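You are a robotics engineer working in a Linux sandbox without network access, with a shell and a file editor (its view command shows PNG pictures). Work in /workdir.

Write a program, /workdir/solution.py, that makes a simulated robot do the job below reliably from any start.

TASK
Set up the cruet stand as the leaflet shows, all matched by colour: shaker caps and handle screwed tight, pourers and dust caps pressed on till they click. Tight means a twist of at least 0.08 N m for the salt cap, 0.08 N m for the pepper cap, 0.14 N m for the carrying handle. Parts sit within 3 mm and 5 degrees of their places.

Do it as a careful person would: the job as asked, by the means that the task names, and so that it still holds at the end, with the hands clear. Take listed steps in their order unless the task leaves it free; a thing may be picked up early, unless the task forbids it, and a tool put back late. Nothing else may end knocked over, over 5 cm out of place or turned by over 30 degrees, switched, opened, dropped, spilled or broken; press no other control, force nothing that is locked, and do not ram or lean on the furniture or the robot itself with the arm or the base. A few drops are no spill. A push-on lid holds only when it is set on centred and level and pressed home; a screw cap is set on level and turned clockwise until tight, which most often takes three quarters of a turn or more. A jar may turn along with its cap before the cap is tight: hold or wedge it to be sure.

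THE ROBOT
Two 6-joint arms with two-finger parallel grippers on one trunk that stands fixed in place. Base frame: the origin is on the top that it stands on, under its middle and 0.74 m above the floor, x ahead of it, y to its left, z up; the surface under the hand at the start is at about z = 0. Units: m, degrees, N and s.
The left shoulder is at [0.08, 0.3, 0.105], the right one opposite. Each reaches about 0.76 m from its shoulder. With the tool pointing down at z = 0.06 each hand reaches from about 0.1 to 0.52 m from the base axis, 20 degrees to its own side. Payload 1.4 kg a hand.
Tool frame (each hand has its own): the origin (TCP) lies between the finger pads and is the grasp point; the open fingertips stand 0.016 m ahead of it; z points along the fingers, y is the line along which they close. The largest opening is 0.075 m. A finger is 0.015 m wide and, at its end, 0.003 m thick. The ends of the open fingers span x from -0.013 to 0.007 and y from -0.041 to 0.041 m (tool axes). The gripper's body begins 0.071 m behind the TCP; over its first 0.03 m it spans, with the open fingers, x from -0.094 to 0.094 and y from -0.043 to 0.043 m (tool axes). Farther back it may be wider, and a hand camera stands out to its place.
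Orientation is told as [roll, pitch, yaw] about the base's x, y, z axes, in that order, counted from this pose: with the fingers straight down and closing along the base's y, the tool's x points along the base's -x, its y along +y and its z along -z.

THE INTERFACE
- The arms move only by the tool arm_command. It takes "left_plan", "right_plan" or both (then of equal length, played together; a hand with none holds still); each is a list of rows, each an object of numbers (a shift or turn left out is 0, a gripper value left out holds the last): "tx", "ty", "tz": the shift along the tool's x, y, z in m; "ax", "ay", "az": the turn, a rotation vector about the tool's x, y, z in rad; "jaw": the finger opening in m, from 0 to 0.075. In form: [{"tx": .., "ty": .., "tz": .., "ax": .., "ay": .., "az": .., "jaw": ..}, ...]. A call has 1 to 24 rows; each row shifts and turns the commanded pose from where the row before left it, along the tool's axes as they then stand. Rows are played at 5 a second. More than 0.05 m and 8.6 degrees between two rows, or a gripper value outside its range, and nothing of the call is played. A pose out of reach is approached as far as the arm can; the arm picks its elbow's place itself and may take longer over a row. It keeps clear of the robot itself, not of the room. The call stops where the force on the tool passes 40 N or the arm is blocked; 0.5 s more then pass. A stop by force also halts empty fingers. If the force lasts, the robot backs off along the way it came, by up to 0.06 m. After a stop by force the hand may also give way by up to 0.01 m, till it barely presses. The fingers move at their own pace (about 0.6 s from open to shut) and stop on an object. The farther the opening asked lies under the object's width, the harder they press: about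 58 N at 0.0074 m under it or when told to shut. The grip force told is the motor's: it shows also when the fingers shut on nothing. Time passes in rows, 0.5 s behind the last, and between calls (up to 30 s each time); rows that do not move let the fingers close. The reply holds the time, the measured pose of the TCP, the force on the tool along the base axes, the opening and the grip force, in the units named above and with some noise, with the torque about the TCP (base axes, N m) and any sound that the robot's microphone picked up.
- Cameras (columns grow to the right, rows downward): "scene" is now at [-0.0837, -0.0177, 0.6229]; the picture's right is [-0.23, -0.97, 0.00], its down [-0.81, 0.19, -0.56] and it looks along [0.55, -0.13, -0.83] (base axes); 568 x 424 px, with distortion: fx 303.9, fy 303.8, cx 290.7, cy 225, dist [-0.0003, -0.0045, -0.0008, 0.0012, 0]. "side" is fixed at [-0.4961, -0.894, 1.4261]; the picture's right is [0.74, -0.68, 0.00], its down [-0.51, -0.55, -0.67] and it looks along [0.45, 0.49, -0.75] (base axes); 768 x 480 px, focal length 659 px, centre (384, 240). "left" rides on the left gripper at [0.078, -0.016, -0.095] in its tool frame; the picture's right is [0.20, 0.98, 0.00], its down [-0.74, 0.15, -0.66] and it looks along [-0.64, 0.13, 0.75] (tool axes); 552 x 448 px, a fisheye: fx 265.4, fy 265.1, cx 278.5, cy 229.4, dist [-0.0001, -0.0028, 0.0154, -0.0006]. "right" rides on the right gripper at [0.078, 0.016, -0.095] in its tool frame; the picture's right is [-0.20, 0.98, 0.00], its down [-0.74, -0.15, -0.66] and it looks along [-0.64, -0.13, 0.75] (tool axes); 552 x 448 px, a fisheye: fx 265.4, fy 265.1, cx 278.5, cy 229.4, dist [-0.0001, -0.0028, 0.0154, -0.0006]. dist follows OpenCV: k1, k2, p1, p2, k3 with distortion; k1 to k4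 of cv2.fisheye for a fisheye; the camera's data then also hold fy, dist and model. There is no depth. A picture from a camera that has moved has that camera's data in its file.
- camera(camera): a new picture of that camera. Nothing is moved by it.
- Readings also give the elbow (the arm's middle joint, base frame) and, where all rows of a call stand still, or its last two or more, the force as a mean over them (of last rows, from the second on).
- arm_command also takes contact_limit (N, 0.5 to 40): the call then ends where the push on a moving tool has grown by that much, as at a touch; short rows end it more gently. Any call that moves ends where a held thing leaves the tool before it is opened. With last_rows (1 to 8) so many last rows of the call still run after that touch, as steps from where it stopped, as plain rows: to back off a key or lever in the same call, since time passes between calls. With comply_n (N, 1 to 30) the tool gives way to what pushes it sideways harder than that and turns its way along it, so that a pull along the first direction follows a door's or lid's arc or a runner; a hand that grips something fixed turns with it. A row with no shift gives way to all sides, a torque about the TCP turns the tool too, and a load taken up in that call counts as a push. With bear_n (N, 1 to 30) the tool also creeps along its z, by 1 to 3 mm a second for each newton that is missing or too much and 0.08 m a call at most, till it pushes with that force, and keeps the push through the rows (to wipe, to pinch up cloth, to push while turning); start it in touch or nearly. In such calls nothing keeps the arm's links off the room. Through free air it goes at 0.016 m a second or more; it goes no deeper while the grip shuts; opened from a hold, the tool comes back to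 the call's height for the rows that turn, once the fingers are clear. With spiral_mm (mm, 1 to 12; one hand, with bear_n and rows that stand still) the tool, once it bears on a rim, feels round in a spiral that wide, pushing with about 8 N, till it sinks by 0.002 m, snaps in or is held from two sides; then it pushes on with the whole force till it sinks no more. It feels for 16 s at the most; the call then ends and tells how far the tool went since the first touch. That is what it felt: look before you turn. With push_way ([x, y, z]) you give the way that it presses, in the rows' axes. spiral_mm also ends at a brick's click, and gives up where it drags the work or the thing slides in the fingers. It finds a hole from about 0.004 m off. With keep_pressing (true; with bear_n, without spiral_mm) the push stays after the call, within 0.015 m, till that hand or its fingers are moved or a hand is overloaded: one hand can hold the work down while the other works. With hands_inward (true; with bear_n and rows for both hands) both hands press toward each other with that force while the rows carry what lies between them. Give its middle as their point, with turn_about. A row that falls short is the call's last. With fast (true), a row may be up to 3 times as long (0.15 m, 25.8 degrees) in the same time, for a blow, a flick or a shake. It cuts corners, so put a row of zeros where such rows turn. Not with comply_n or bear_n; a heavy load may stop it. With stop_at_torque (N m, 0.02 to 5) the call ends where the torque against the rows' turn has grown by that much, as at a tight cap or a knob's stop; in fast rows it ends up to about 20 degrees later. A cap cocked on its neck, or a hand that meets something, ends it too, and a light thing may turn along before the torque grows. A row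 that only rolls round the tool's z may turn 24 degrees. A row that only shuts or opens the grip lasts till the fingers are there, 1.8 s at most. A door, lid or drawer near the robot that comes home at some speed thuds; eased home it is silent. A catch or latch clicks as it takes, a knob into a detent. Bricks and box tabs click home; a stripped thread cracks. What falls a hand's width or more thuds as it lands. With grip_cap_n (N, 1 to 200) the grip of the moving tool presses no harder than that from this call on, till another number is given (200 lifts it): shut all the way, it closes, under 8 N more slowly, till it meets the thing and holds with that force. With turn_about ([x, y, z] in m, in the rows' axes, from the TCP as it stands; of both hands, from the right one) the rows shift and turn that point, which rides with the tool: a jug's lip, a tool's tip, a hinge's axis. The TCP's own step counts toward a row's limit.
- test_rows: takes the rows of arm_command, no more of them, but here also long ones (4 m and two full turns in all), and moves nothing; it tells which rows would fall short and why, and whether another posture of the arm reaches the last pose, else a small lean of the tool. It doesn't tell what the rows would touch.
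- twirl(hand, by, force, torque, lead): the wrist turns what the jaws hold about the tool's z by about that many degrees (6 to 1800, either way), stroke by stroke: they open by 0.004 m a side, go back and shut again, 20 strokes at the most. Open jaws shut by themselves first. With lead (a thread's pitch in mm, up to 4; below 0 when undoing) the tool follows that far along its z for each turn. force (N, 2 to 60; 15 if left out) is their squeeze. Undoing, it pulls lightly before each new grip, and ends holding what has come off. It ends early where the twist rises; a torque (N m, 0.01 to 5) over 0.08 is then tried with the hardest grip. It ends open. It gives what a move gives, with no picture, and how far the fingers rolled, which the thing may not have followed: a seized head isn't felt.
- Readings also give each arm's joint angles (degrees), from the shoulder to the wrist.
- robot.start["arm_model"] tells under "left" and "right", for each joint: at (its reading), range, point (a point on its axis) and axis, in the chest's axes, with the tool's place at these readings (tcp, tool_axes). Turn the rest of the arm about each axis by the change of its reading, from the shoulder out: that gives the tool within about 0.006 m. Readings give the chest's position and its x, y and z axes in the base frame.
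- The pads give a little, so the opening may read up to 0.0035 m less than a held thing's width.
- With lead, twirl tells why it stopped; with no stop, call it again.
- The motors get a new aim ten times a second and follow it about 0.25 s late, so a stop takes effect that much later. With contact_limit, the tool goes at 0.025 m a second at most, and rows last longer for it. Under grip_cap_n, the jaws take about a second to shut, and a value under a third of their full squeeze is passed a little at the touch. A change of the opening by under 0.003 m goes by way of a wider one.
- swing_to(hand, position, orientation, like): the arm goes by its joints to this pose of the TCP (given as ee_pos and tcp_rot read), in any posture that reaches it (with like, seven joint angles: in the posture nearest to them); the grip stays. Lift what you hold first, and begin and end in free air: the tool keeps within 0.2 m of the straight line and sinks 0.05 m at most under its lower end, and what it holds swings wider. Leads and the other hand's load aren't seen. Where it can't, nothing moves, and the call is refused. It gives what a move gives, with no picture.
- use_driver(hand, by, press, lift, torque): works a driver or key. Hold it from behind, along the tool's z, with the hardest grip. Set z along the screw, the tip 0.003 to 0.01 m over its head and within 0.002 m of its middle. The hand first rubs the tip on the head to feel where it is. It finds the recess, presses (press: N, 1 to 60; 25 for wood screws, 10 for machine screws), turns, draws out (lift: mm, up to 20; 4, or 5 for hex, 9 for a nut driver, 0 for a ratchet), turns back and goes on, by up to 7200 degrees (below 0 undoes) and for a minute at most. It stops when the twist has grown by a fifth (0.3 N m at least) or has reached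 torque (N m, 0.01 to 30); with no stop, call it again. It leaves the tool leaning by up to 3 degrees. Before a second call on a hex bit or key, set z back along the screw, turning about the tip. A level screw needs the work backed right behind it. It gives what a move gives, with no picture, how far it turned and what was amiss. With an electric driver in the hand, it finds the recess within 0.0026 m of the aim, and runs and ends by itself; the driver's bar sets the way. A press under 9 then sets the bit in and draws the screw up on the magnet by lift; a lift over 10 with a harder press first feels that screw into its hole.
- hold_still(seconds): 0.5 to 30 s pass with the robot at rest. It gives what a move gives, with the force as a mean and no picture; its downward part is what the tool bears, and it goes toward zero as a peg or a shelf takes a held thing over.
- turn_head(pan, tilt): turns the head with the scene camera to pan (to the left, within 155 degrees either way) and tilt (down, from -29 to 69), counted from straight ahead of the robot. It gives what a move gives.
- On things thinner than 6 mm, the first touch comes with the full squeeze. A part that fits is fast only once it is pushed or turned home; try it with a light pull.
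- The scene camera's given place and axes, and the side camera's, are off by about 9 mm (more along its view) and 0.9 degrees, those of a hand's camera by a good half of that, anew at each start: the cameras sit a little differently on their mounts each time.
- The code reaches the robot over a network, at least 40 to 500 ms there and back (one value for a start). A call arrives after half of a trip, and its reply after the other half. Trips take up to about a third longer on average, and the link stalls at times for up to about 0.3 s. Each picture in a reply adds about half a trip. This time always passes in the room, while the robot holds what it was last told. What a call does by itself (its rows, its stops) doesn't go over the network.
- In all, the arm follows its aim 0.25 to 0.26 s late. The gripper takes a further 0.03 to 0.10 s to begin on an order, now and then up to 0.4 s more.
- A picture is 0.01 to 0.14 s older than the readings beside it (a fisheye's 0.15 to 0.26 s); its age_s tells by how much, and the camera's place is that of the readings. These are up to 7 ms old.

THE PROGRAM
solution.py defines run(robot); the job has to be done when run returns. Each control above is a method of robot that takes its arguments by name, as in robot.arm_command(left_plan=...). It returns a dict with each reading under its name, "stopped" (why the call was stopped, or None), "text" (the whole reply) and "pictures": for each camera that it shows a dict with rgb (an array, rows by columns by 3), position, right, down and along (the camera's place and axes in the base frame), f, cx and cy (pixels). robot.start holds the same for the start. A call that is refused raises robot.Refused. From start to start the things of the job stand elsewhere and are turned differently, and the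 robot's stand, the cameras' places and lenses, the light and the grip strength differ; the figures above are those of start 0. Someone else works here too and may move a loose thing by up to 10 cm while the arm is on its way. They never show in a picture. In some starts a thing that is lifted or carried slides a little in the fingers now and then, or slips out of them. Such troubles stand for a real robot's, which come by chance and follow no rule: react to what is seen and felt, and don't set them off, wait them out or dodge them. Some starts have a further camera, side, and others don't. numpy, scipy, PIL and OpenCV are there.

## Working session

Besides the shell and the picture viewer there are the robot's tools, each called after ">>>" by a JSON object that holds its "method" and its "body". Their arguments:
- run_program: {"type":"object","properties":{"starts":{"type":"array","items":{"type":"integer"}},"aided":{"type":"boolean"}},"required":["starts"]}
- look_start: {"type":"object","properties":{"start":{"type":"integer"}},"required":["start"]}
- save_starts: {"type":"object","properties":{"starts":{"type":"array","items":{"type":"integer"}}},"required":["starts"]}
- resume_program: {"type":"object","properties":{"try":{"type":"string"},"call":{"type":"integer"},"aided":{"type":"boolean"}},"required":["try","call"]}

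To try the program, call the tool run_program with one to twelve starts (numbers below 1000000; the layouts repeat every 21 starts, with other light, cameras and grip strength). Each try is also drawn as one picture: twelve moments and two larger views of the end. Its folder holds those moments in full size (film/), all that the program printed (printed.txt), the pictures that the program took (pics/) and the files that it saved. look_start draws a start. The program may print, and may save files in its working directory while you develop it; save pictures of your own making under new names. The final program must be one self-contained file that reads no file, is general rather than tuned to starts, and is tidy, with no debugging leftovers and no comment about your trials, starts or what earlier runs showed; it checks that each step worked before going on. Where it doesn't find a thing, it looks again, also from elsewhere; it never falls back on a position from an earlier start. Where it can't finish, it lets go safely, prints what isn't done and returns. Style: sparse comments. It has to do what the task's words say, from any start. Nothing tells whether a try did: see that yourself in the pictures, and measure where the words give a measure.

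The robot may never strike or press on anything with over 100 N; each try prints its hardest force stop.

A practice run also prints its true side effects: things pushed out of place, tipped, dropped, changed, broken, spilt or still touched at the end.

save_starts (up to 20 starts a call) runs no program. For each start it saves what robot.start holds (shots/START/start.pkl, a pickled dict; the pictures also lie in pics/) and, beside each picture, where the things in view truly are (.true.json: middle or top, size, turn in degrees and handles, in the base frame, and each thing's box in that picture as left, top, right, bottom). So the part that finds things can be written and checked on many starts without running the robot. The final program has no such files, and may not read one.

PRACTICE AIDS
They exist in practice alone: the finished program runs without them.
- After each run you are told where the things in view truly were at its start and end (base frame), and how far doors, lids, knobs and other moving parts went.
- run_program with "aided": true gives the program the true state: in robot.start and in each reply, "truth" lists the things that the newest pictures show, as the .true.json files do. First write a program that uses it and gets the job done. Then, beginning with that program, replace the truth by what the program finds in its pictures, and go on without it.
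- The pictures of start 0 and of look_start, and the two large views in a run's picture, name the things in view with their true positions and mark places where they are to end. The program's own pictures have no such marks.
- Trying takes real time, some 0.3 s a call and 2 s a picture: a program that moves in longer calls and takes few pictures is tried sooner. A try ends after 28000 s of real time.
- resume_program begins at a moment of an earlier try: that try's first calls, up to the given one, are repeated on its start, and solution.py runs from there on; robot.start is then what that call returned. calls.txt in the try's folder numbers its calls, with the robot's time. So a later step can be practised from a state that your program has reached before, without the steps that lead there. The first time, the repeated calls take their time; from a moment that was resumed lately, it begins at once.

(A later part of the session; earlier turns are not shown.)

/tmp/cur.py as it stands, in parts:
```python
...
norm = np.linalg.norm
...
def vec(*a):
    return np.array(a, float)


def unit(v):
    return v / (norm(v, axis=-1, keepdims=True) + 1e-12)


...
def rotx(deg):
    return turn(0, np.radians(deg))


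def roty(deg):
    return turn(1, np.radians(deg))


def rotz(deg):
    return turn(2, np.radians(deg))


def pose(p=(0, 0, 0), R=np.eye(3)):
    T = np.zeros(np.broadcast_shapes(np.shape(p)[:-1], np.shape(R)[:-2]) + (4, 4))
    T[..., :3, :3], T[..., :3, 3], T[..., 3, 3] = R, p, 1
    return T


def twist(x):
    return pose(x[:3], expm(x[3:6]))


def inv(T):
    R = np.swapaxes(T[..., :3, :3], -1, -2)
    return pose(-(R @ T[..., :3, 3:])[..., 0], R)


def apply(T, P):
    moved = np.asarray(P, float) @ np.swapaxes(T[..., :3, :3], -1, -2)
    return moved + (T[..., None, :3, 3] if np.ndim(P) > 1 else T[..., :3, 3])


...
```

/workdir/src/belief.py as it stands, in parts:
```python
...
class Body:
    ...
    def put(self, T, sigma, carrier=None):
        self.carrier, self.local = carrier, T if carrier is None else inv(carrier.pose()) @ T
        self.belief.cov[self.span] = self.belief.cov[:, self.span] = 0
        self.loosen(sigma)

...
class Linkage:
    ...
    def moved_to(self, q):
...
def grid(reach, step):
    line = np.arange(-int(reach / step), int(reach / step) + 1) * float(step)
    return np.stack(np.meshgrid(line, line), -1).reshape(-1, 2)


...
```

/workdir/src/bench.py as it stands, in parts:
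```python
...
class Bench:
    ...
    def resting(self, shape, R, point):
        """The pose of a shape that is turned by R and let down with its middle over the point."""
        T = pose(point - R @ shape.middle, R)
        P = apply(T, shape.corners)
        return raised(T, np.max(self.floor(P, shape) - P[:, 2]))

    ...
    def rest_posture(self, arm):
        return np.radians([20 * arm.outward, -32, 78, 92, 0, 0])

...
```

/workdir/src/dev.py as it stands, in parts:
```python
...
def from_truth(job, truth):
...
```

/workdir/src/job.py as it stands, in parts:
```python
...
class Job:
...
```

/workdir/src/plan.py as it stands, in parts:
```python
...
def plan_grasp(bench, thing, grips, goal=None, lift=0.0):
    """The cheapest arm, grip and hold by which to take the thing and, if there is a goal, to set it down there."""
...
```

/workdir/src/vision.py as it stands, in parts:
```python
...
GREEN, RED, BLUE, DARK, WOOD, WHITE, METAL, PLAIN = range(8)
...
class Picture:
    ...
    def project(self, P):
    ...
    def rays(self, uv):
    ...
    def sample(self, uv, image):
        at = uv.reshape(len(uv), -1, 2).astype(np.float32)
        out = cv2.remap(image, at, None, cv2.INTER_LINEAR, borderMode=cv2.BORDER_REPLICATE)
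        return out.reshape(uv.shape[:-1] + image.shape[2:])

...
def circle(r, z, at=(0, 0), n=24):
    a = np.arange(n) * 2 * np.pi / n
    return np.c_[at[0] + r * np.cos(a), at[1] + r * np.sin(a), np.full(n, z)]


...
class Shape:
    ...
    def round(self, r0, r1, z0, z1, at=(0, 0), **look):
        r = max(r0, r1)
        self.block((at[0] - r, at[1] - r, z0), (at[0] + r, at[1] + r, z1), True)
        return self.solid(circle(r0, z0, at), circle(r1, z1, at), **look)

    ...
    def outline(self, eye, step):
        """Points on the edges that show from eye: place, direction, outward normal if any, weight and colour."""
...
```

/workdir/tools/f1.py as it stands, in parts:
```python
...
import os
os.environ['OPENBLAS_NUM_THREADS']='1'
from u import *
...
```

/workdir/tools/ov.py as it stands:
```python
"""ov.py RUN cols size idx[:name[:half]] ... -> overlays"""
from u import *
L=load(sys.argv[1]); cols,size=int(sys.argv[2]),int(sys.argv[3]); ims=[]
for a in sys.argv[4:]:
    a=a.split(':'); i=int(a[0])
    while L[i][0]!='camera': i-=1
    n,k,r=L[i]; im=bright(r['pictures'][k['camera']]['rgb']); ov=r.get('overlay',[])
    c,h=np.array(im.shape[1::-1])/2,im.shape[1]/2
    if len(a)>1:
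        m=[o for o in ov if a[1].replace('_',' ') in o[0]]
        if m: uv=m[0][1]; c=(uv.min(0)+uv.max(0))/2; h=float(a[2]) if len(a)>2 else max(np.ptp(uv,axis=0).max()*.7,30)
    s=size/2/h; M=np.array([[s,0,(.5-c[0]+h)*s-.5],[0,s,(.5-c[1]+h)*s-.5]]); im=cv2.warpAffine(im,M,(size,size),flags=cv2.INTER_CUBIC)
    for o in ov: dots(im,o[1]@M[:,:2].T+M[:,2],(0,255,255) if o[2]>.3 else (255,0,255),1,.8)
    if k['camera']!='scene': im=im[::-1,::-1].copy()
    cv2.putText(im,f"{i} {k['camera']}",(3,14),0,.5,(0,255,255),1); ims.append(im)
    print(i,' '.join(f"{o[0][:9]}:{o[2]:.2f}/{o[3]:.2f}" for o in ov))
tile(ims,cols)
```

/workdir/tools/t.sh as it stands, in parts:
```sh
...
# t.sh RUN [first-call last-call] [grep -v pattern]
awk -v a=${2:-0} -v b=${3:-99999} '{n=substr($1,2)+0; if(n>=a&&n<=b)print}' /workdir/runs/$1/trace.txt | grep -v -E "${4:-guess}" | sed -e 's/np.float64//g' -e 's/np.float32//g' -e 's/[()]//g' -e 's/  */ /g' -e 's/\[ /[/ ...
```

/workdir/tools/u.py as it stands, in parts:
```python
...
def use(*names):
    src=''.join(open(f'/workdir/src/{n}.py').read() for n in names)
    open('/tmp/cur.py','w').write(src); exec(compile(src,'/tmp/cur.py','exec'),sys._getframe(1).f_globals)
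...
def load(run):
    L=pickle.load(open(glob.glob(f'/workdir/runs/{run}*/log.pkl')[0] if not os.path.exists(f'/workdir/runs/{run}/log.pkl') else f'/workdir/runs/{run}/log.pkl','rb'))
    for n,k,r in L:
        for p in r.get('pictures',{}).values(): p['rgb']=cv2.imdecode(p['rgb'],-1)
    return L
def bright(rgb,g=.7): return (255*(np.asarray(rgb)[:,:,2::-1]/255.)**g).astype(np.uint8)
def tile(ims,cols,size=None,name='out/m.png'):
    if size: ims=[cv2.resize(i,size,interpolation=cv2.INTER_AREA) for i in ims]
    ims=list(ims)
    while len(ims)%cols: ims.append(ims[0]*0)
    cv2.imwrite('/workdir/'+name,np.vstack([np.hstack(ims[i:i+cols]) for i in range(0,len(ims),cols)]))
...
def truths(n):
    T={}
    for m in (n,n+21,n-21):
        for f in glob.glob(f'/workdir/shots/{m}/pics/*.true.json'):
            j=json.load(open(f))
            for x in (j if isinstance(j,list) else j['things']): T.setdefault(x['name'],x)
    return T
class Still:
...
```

```bash
cd /workdir/tools; cat > p2.py <<'E'
"""p2.py layout index: graspability of a lying thing over the board; digits = yaws (of 8) that can be picked at all / brought to the seat"""
import os
os.environ['OPENBLAS_NUM_THREADS']='1'
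from u import *
use('geo','vision','parts','belief','arm','bench','things','plan','find','job','dev')
n=int(sys.argv[1]); job=Job(Still(n)); b=job.bench; b.ceiling=0; from_truth(job,truths(n))
for a in b.arms: a.moved_to(b.rest_posture(a))
for idx in map(int,sys.argv[2:]):
    for k,s in enumerate(job.seats): s.thing.put(s.pose(),np.zeros(6),s.host) if k<idx else setattr(s.thing,'local',None)
    s=job.seats[idx]; t=s.thing; print(t.name); side=rotx(92) if t.kind=='handle' else roty(90)
    for x in (.48,.42,.36,.30,.25,.20,.15):
        row=''
        for y in (-.04,-.12,-.18,-.24,-.30,-.36,-.44):
            c=d=0
            for yaw in range(10,370,45):
                t.put(b.resting(t.shape,rotz(yaw)@side,vec(x,y,0)),np.zeros(6),b.board)
                ok=bool(plan_grasp(b,t,t.grips,s.pose(),s.depth+.02)); d+=ok; c+=ok or bool(plan_grasp(b,t,t.grips))
            row+=f' {c}/{d}'
        print('%.2f'%x,row)
E
(python3 p2.py 11 1 7 3 > /tmp/a.txt & python3 p2.py 11 5 9 10 > /tmp/b.txt; wait); paste /tmp/a.txt /tmp/b.txt
```

```text
pepper shaker	vinegar cruet
0.48  8/3 6/1 8/2 8/4 8/4 8/4 7/4	0.48  7/2 6/1 8/2 8/5 8/4 8/4 8/4
0.42  8/4 6/2 8/5 4/4 4/3 8/4 7/4	0.42  4/1 7/4 8/5 6/4 5/4 8/4 8/4
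0.36  8/4 6/3 8/5 8/5 8/5 8/6 7/4	0.36  6/3 6/4 8/4 8/5 8/5 8/6 8/5
0.30  6/4 8/5 8/7 8/6 8/5 8/6 7/5	0.30  6/3 8/5 8/6 8/7 8/5 8/4 8/5
0.25  8/5 8/7 8/5 8/6 7/5 8/6 7/5	0.25  8/5 8/6 8/6 8/6 7/5 8/5 8/6
0.20  8/6 8/7 8/6 8/5 8/5 5/2 6/6	0.20  8/7 8/6 8/6 8/6 8/5 7/5 8/6
0.15  8/4 8/5 8/4 7/3 2/1 2/1 8/5	0.15  8/5 8/6 8/4 7/3 3/1 4/1 8/6
vinegar pourer	vinegar dust cap
0.48  0/0 7/4 8/7 8/7 8/7 8/8 8/7	0.48  0/0 6/3 8/5 8/5 8/5 8/7 7/5
0.42  0/0 8/5 8/8 5/4 4/4 8/8 8/8	0.42  0/0 8/4 8/8 4/3 4/3 8/8 8/6
0.36  1/0 8/6 8/8 8/8 8/8 8/8 8/8	0.36  0/0 8/5 8/8 8/8 8/8 8/8 8/6
0.30  8/6 8/8 8/8 8/8 8/7 8/8 8/8	0.30  8/5 8/7 8/8 8/8 8/8 8/8 8/6
0.25  8/8 8/8 8/8 8/7 8/7 4/2 8/7	0.25  8/8 8/8 8/8 8/7 8/7 1/1 8/6
0.20  8/8 8/8 8/8 8/6 7/5 7/5 8/7	0.20  8/8 8/8 8/8 8/6 8/7 8/6 8/6
0.15  8/8 8/8 8/7 7/3 4/2 8/5 8/6	0.15  8/8 8/8 8/7 8/4 1/0 4/2 8/7
pepper cap	carrying handle
0.48  8/5 8/5 8/5 8/5 8/5 8/5 8/5	0.48  2/0 5/3 6/4 6/4 6/4 8/6 8/6
0.42  8/6 8/6 8/7 8/6 8/7 8/6 8/6	0.42  1/0 8/6 8/5 8/5 8/5 8/6 8/6
0.36  2/1 8/7 8/7 8/7 8/8 8/8 8/7	0.36  5/0 8/8 8/7 8/5 8/6 8/6 8/6
0.30  8/6 8/8 8/8 8/8 8/8 8/8 8/8	0.30  8/8 8/8 8/7 8/6 8/6 8/6 8/7
0.25  8/8 8/8 8/8 8/8 8/7 8/8 8/8	0.25  8/8 8/8 8/8 8/6 8/6 8/4 8/7
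0.20  8/8 8/8 8/7 8/6 8/7 8/6 8/7	0.20  8/8 8/8 8/8 8/7 8/6 8/6 8/7
0.15  8/8 8/7 8/7 8/5 4/2 8/5 8/7	0.15  8/8 8/8 8/8 8/6 7/4 8/6 8/6
```

```bash
cd /workdir/tools; python3 f7.py "-vtry pepper cap" -s135,138 79:125:pepper_cap 2>&1 | sed 's/np.float64//g' | cut -c1-130 | awk '$(NF-2)>0.3 || $(NF-1)>0.3'; python3 ov.py 019_start79 6 220 138:pepper_cap:30 142:pepper_cap:40 303:pepper_cap:30 501:pepper_cap:30 > /dev/null; cp ../out/m.png ../out/a.png;  python3 ov.py 019_start67 6 220 364:vinegar_dust:30 368:vinegar_dust:30 372:vinegar_dust:30 375:vinegar_dust:30 382:vinegar_dust:40 390:vinegar_dust:40 >/dev/null; python3 -c "
import cv2,numpy as np
cv2.imwrite('../out/m.png',np.vstack([cv2.imread('../out/a.png'),cv2.imread('../out/m.png')]))"
```

```text
      try pepper cap [319. -91.  95.] t0 0.35 [0.37]
      try pepper cap [ 261. -119.   46.] t180 0.62 [0.68]
      try pepper cap [ 258. -117.   46.] t0 0.64 [0.68]
      try pepper cap [ 262. -113.   45.] t28 0.48 [0.56]
      try pepper cap [ 260. -119.   30.] t83 0.66 [0.83]
      try pepper cap [ 207. -392.   20.] t0 0.36 [0.38]
      try pepper cap [ 203. -389.   29.] t90 0.25 [0.4]
      try pepper cap [ 262. -116.   29.] t76 0.12 [ 0.75 -0.04]
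      try pepper cap [320. -86.  85.] t2 0.32 [0.41 0.29]
      try pepper cap [202. -65.  19.] t0 0.68 [0.04 1.07]
      try pepper cap [202. -65.  19.] t180 0.47 [0.04 0.76]
      try pepper cap [201. -73.  27.] t82 0.24 [0.03 0.5 ]
      try pepper cap [ 243. -152.   19.] t0 0.03 [0.05 0.02]
      try pepper cap [ 243. -152.   19.] t180 0.20 [0.06 0.31]
79 125 pepper cap t180: 135s :12/t-102(0.66) 138r *84/t-180(0.68) 2s
```

View /workdir/out/m.png

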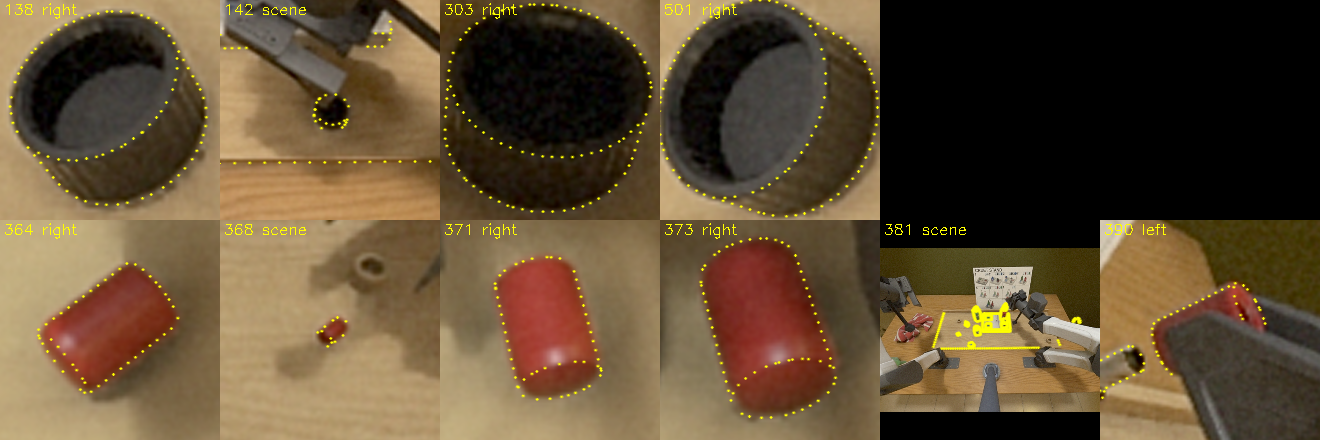

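```bash
cd /workdir/tools; cat > f8.py <<'E'
"""hollow cue on logged overlays"""
import os
os.environ['OPENBLAS_NUM_THREADS']='1'
from u import *
use('geo','vision','parts')
from scipy.optimize import least_squares
rows=[]
for run in sys.argv[1:]:
    L=pickle.load(open(f'/workdir/runs/{run}/log.pkl','rb')); T={}
    for i,(n,k,r) in enumerate(L):
        for t in r.get('truth',[]): T[t['name']]=t
        if n!='camera' or k['camera']=='scene': continue
        for name,uv,sup,fil,share in r.get('overlay',[]):
            if 'cap' not in name or share<.9 or sup<.45 or len(uv)<25 or name not in T or i%2 and T[name]['tilt']<20: continue
            p=dict(r['pictures'][k['camera']]); p['rgb']=cv2.imdecode(p['rgb'],-1); pic=Picture(p); t=T[name]
            sh=(dust_cap_shape if 'dust' in name else cap_shape)(RED); rad,h=sh.high[0],sh.high[2]
            M=inv(pic.given)@pose(t['centre'],rotz(t['yaw'])@roty(t['tilt'] if t['tilt']>8 else 0))@pose(-sh.middle)
            if 8<t['tilt']<80: continue
            c=apply(M,sh.middle); M[:3,3]+=pic.rays((uv.min(0)+uv.max(0))/2)*norm(c)-c
            def out(x):
                N=M@twist(np.r_[x[:3],x[3:],0]); return N,pic.project(apply(N,sh.outline(inv(N)[:3,3],rad/25)[0]))
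            x=least_squares(lambda x:np.r_[norm(uv[:,None]-out(x)[1],axis=2).min(1),x[3:]*10],np.zeros(5),x_scale=[.002]*3+[.1]*2,diff_step=None,loss='soft_l1',max_nfev=12).x
            N=out(x)[0]; c=apply(N,sh.middle); facing=-unit(c)@N[:3,2]; scale=pic.focal[0]/norm(c)
            def lum(f): return np.log(pic.sample(pic.project(apply(N,circle(rad*f,h*(facing>0))))[None],pic.rgb)[0].max(-1)+8)
            a,b=(.9,.68) if 'dust' not in name else (.7,.15)
            d=lum(a)-lum(b); rows.append(('dust' if 'dust' in name else name[:4],facing,scale,np.median(d),np.percentile(d,25),np.percentile(d,75),run[-2:],i))
pickle.dump(rows,open('/tmp/f8_%d.pkl'%os.getpid(),'wb'))
E
rm -f /tmp/f8_*; (python3 f8.py 019_start{67,79,63} 018_start44 & python3 f8.py 018_start{55,45} 017_start34 019_start{68,80}; wait); python3 - <<'E'
import pickle,glob,numpy as np
R=sum([pickle.load(open(f,'rb')) for f in glob.glob('/tmp/f8_*')],[])
for kind in('salt','pepp','dust'):
  for lo,hi in((500,900),(900,1300),(1300,9999)):
    for sg in(1,-1):
        r=[x for x in R if x[0]==kind and sg*x[1]>.35 and lo<x[2]<hi]
        if r: print(kind,lo,'top' if sg>0 else 'OPEN',len(r),np.percentile([x[3] for x in r],[0,5,50,95,100]).round(2),np.percentile([x[5] for x in r],[0,5,50,95,100]).round(2))
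E
```

```text
salt 500 top 53 [-0.17 -0.15 -0.13 -0.09 -0.07] [-0.14 -0.13 -0.09 -0.02  0.02]
salt 900 top 52 [-0.14 -0.13 -0.1   0.09  0.18] [-0.12 -0.1  -0.05  0.16  0.28]
salt 900 OPEN 2 [-0.11 -0.11 -0.07 -0.03 -0.03] [0.02 0.02 0.02 0.03 0.03]
salt 1300 top 110 [-0.22 -0.09 -0.02  0.14  0.21] [-0.08 -0.05  0.02  0.32  0.42]
salt 1300 OPEN 9 [-0.08 -0.06 -0.01  0.3   0.47] [0.02 0.02 0.08 0.54 0.72]
pepp 500 top 44 [-0.09 -0.02  0.22  0.37  0.43] [-0.02  0.18  0.36  0.5   0.51]
pepp 900 top 83 [-0.07 -0.03  0.14  0.27  0.66] [0.02 0.08 0.21 0.33 0.77]
pepp 900 OPEN 2 [0.04 0.07 0.41 0.74 0.78] [0.23 0.26 0.52 0.79 0.82]
pepp 1300 top 87 [-0.14 -0.09  0.09  0.18  0.24] [-0.12 -0.01  0.21  0.42  0.47]
pepp 1300 OPEN 15 [0.15 0.2  0.55 0.95 0.97] [0.36 0.4  0.66 1.22 1.27]
dust 500 top 72 [-0.11 -0.08 -0.04  0.03  0.08] [-0.08 -0.06 -0.01  0.11  0.13]
dust 900 top 86 [-0.29 -0.08 -0.05  0.    0.03] [-0.2  -0.06 -0.01  0.04  0.14]
dust 1300 top 80 [-0.09 -0.06 -0.01  0.1   0.15] [-0.04 -0.03  0.03  0.19  0.28]
dust 1300 OPEN 4 [0.03 0.03 0.06 0.18 0.2 ] [0.09 0.09 0.18 0.31 0.32]
```

```bash
cd /workdir/tools; python3 - <<'E'
import re
s=open('f8.py').read()
s=s.replace("run[-2:],i))","run[-2:],i,pic.sample(pic.project(apply(N,np.c_[grid(1.3,.04)*rad,np.full(65*65,h*(facing>0))])).reshape(65,65,2),pic.rgb)))")
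open('f8.py','w').write(s)
E
rm -f /tmp/f8_*; (python3 f8.py 019_start{67,79,63} 018_start44 017_start{23,25} & python3 f8.py 018_start{55,45,48} 017_start34 019_start{68,80,74,72}; wait); python3 - <<'E'
import pickle,glob,numpy as np
from u import *
R=sum([pickle.load(open(f,'rb')) for f in glob.glob('/tmp/f8_*')],[]); rng=np.random.default_rng(0); rows=[]
for kind in('salt','pepp','dust'):
    for sg in(-1,1):
        r=[x for x in R if x[0]==kind and sg*x[1]>.3 and x[2]>900]; r=[r[i] for i in rng.permutation(len(r))[:16]]
        ims=[cv2.resize(bright(x[8].clip(0,255),.6),(80,80)) for x in r]; ims+= [np.zeros((80,80,3),np.uint8)]*(16-len(ims)); rows+=ims
tile(rows,16)
E
```

```text
Traceback (most recent call last):
  File "/workdir/tools/f8.py", line 26, in <module>
    d=lum(a)-lum(b); rows.append(('dust' if 'dust' in name else name[:4],facing,scale,np.median(d),np.percentile(d,25),np.percentile(d,75),run[-2:],i,pic.sample(pic.project(apply(N,np.c_[grid(1.3,.04)*rad,np.full(65*65,h*(facing>0))])).reshape(65,65,2),pic.rgb)))
                                                                                                                                                                                           ^^^^
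NameError: name 'grid' is not defined
Traceback (most recent call last):
  File "/workdir/tools/f8.py", line 26, in <module>
    d=lum(a)-lum(b); rows.append(('dust' if 'dust' in name else name[:4],facing,scale,np.median(d),np.percentile(d,25),np.percentile(d,75),run[-2:],i,pic.sample(pic.project(apply(N,np.c_[grid(1.3,.04)*rad,np.full(65*65,h*(facing>0))])).reshape(65,65,2),pic.rgb)))
                                                                                                                                                                                           ^^^^
NameError: name 'grid' is not defined
```

View /workdir/out/m.png

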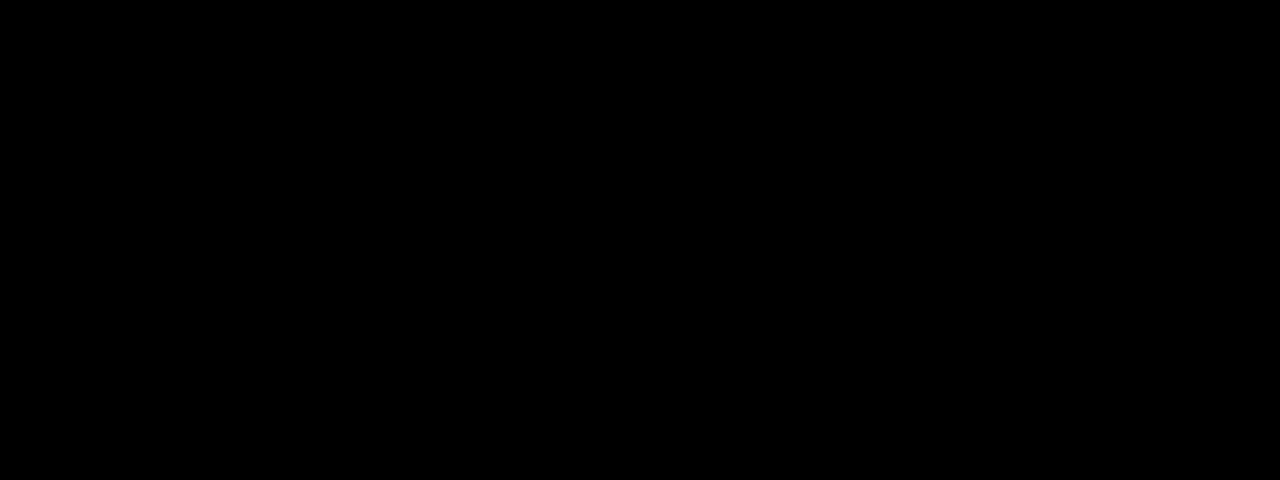

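```bash
cd /workdir/tools; sed -i "s/use('geo','vision','parts')/use('geo','vision','parts','belief')/; s/grid(1.3,.04)/grid(1.29,.04)/" f8.py
rm -f /tmp/f8_*; (python3 f8.py 019_start{67,79,63} 018_start44 017_start{23,25} & python3 f8.py 018_start{55,45,48} 017_start34 019_start{68,80,74,72}; wait); cat > f9.py <<'E'
import pickle,glob,numpy as np
from u import *
R=sum([pickle.load(open(f,'rb')) for f in glob.glob('/tmp/f8_*')],[]); rng=np.random.default_rng(0); rows=[]
for kind in('salt','pepp','dust'):
    for sg in(-1,1):
        r=[x for x in R if x[0]==kind and sg*x[1]>.3 and x[2]>900]; r=[r[i] for i in rng.permutation(len(r))[:16]]
        ims=[cv2.resize(bright(x[8].clip(0,255),.6),(80,80)) for x in r]; ims+= [np.zeros((80,80,3),np.uint8)]*(16-len(ims)); rows+=ims
tile(rows,16)
E
python3 f9.py
```

```text
(no output)
```

View /workdir/out/m.png

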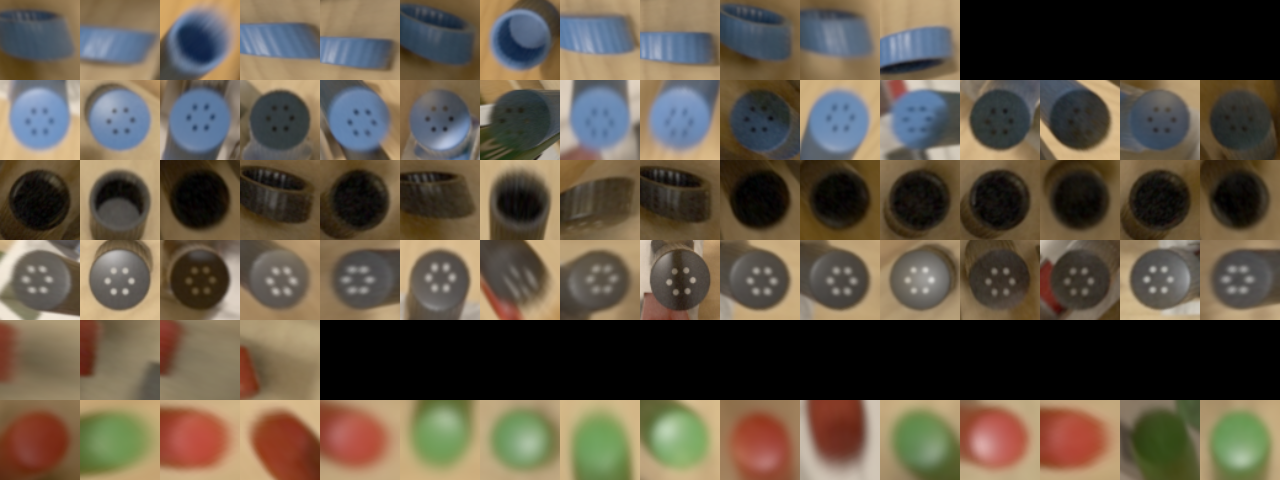

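```bash
cd /workdir/tools; cat > f10.py <<'E'
import pickle,glob,numpy as np
from u import *
R=sum([pickle.load(open(f,'rb')) for f in glob.glob('/tmp/f8_*')],[])
def stat(x):
    im=np.log(x[8].sum(-1)+60).astype(np.float32); a=np.arange(36)*np.pi/18; g=np.arange(-1.5,1.6,.75)*1000/x[2]/.696
    sh=np.stack(np.meshgrid(g,g),-1).reshape(-1,1,2); uv=(32+sh+np.c_[np.cos(a),np.sin(a)]*6.8/.696).astype(np.float32)
    v=cv2.remap(im,uv,None,cv2.INTER_LINEAR)*(1 if x[0]=='pepp' else -1)
    d=(v-(np.roll(v,3,1)+np.roll(v,-3,1))/2).reshape(-1,6,6)
    return np.sort(d,1)[:,1].max(), np.sort(d,1)[:,2].max()
for kind in('salt','pepp'):
  for lo,hi in((350,550),(550,750),(750,1000),(1000,1400),(1400,9999)):
    for sg,f0,f1 in((1,.4,.6),(1,.6,1),(-1,.35,1)):
        r=[stat(x) for x in R if x[0]==kind and f0<sg*x[1]<f1 and lo<x[2]<hi]
        if r: print(kind,lo,'top' if sg>0 else 'OPEN',f0,len(r),(1000*np.percentile(r,[0,10,50,90,100],0).T).astype(int).tolist())
E
python3 f10.py
```

```text
salt 350 top 0.4 20 [[2, 3, 9, 18, 27], [4, 8, 16, 26, 33]]
salt 350 top 0.6 1 [[16, 16, 16, 16, 16], [18, 18, 18, 18, 18]]
salt 350 OPEN 0.35 1 [[3, 3, 3, 3, 3], [20, 20, 20, 20, 20]]
salt 550 top 0.4 15 [[10, 11, 21, 42, 87], [14, 19, 34, 55, 98]]
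salt 550 top 0.6 17 [[11, 18, 69, 162, 227], [14, 27, 75, 190, 239]]
salt 750 top 0.4 12 [[44, 141, 176, 212, 262], [53, 146, 184, 213, 279]]
salt 750 top 0.6 32 [[26, 69, 139, 261, 402], [59, 89, 148, 288, 410]]
salt 750 OPEN 0.35 1 [[24, 24, 24, 24, 24], [39, 39, 39, 39, 39]]
salt 1000 top 0.4 18 [[126, 132, 184, 273, 348], [128, 141, 214, 296, 363]]
salt 1000 top 0.6 58 [[147, 212, 305, 432, 718], [155, 226, 316, 460, 721]]
salt 1000 OPEN 0.35 1 [[18, 18, 18, 18, 18], [41, 41, 41, 41, 41]]
salt 1400 top 0.4 45 [[0, 27, 258, 376, 541], [24, 57, 267, 387, 548]]
salt 1400 top 0.6 123 [[38, 88, 321, 703, 1070], [55, 144, 348, 729, 1081]]
salt 1400 OPEN 0.35 9 [[-3, 0, 17, 50, 68], [2, 13, 62, 90, 111]]
pepp 350 top 0.4 19 [[3, 6, 16, 73, 136], [20, 23, 36, 94, 180]]
pepp 350 top 0.6 5 [[12, 44, 91, 101, 102], [30, 61, 108, 123, 125]]
pepp 550 top 0.4 20 [[27, 46, 69, 155, 191], [47, 64, 103, 170, 276]]
pepp 550 top 0.6 11 [[107, 146, 257, 329, 349], [111, 148, 269, 345, 394]]
pepp 750 top 0.4 16 [[111, 117, 177, 376, 453], [148, 158, 202, 424, 499]]
pepp 750 top 0.6 33 [[256, 354, 476, 526, 670], [273, 398, 491, 585, 670]]
pepp 1000 top 0.4 47 [[269, 430, 539, 680, 909], [293, 460, 553, 692, 942]]
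pepp 1000 top 0.6 62 [[279, 426, 676, 869, 948], [376, 480, 691, 894, 969]]
pepp 1000 OPEN 0.35 5 [[18, 20, 53, 64, 71], [32, 39, 65, 99, 114]]
pepp 1400 top 0.4 7 [[416, 482, 548, 787, 943], [451, 533, 641, 876, 985]]
pepp 1400 top 0.6 121 [[233, 407, 619, 856, 930], [345, 485, 654, 882, 1009]]
pepp 1400 OPEN 0.35 12 [[1, 6, 25, 66, 81], [14, 20, 42, 112, 170]]
```

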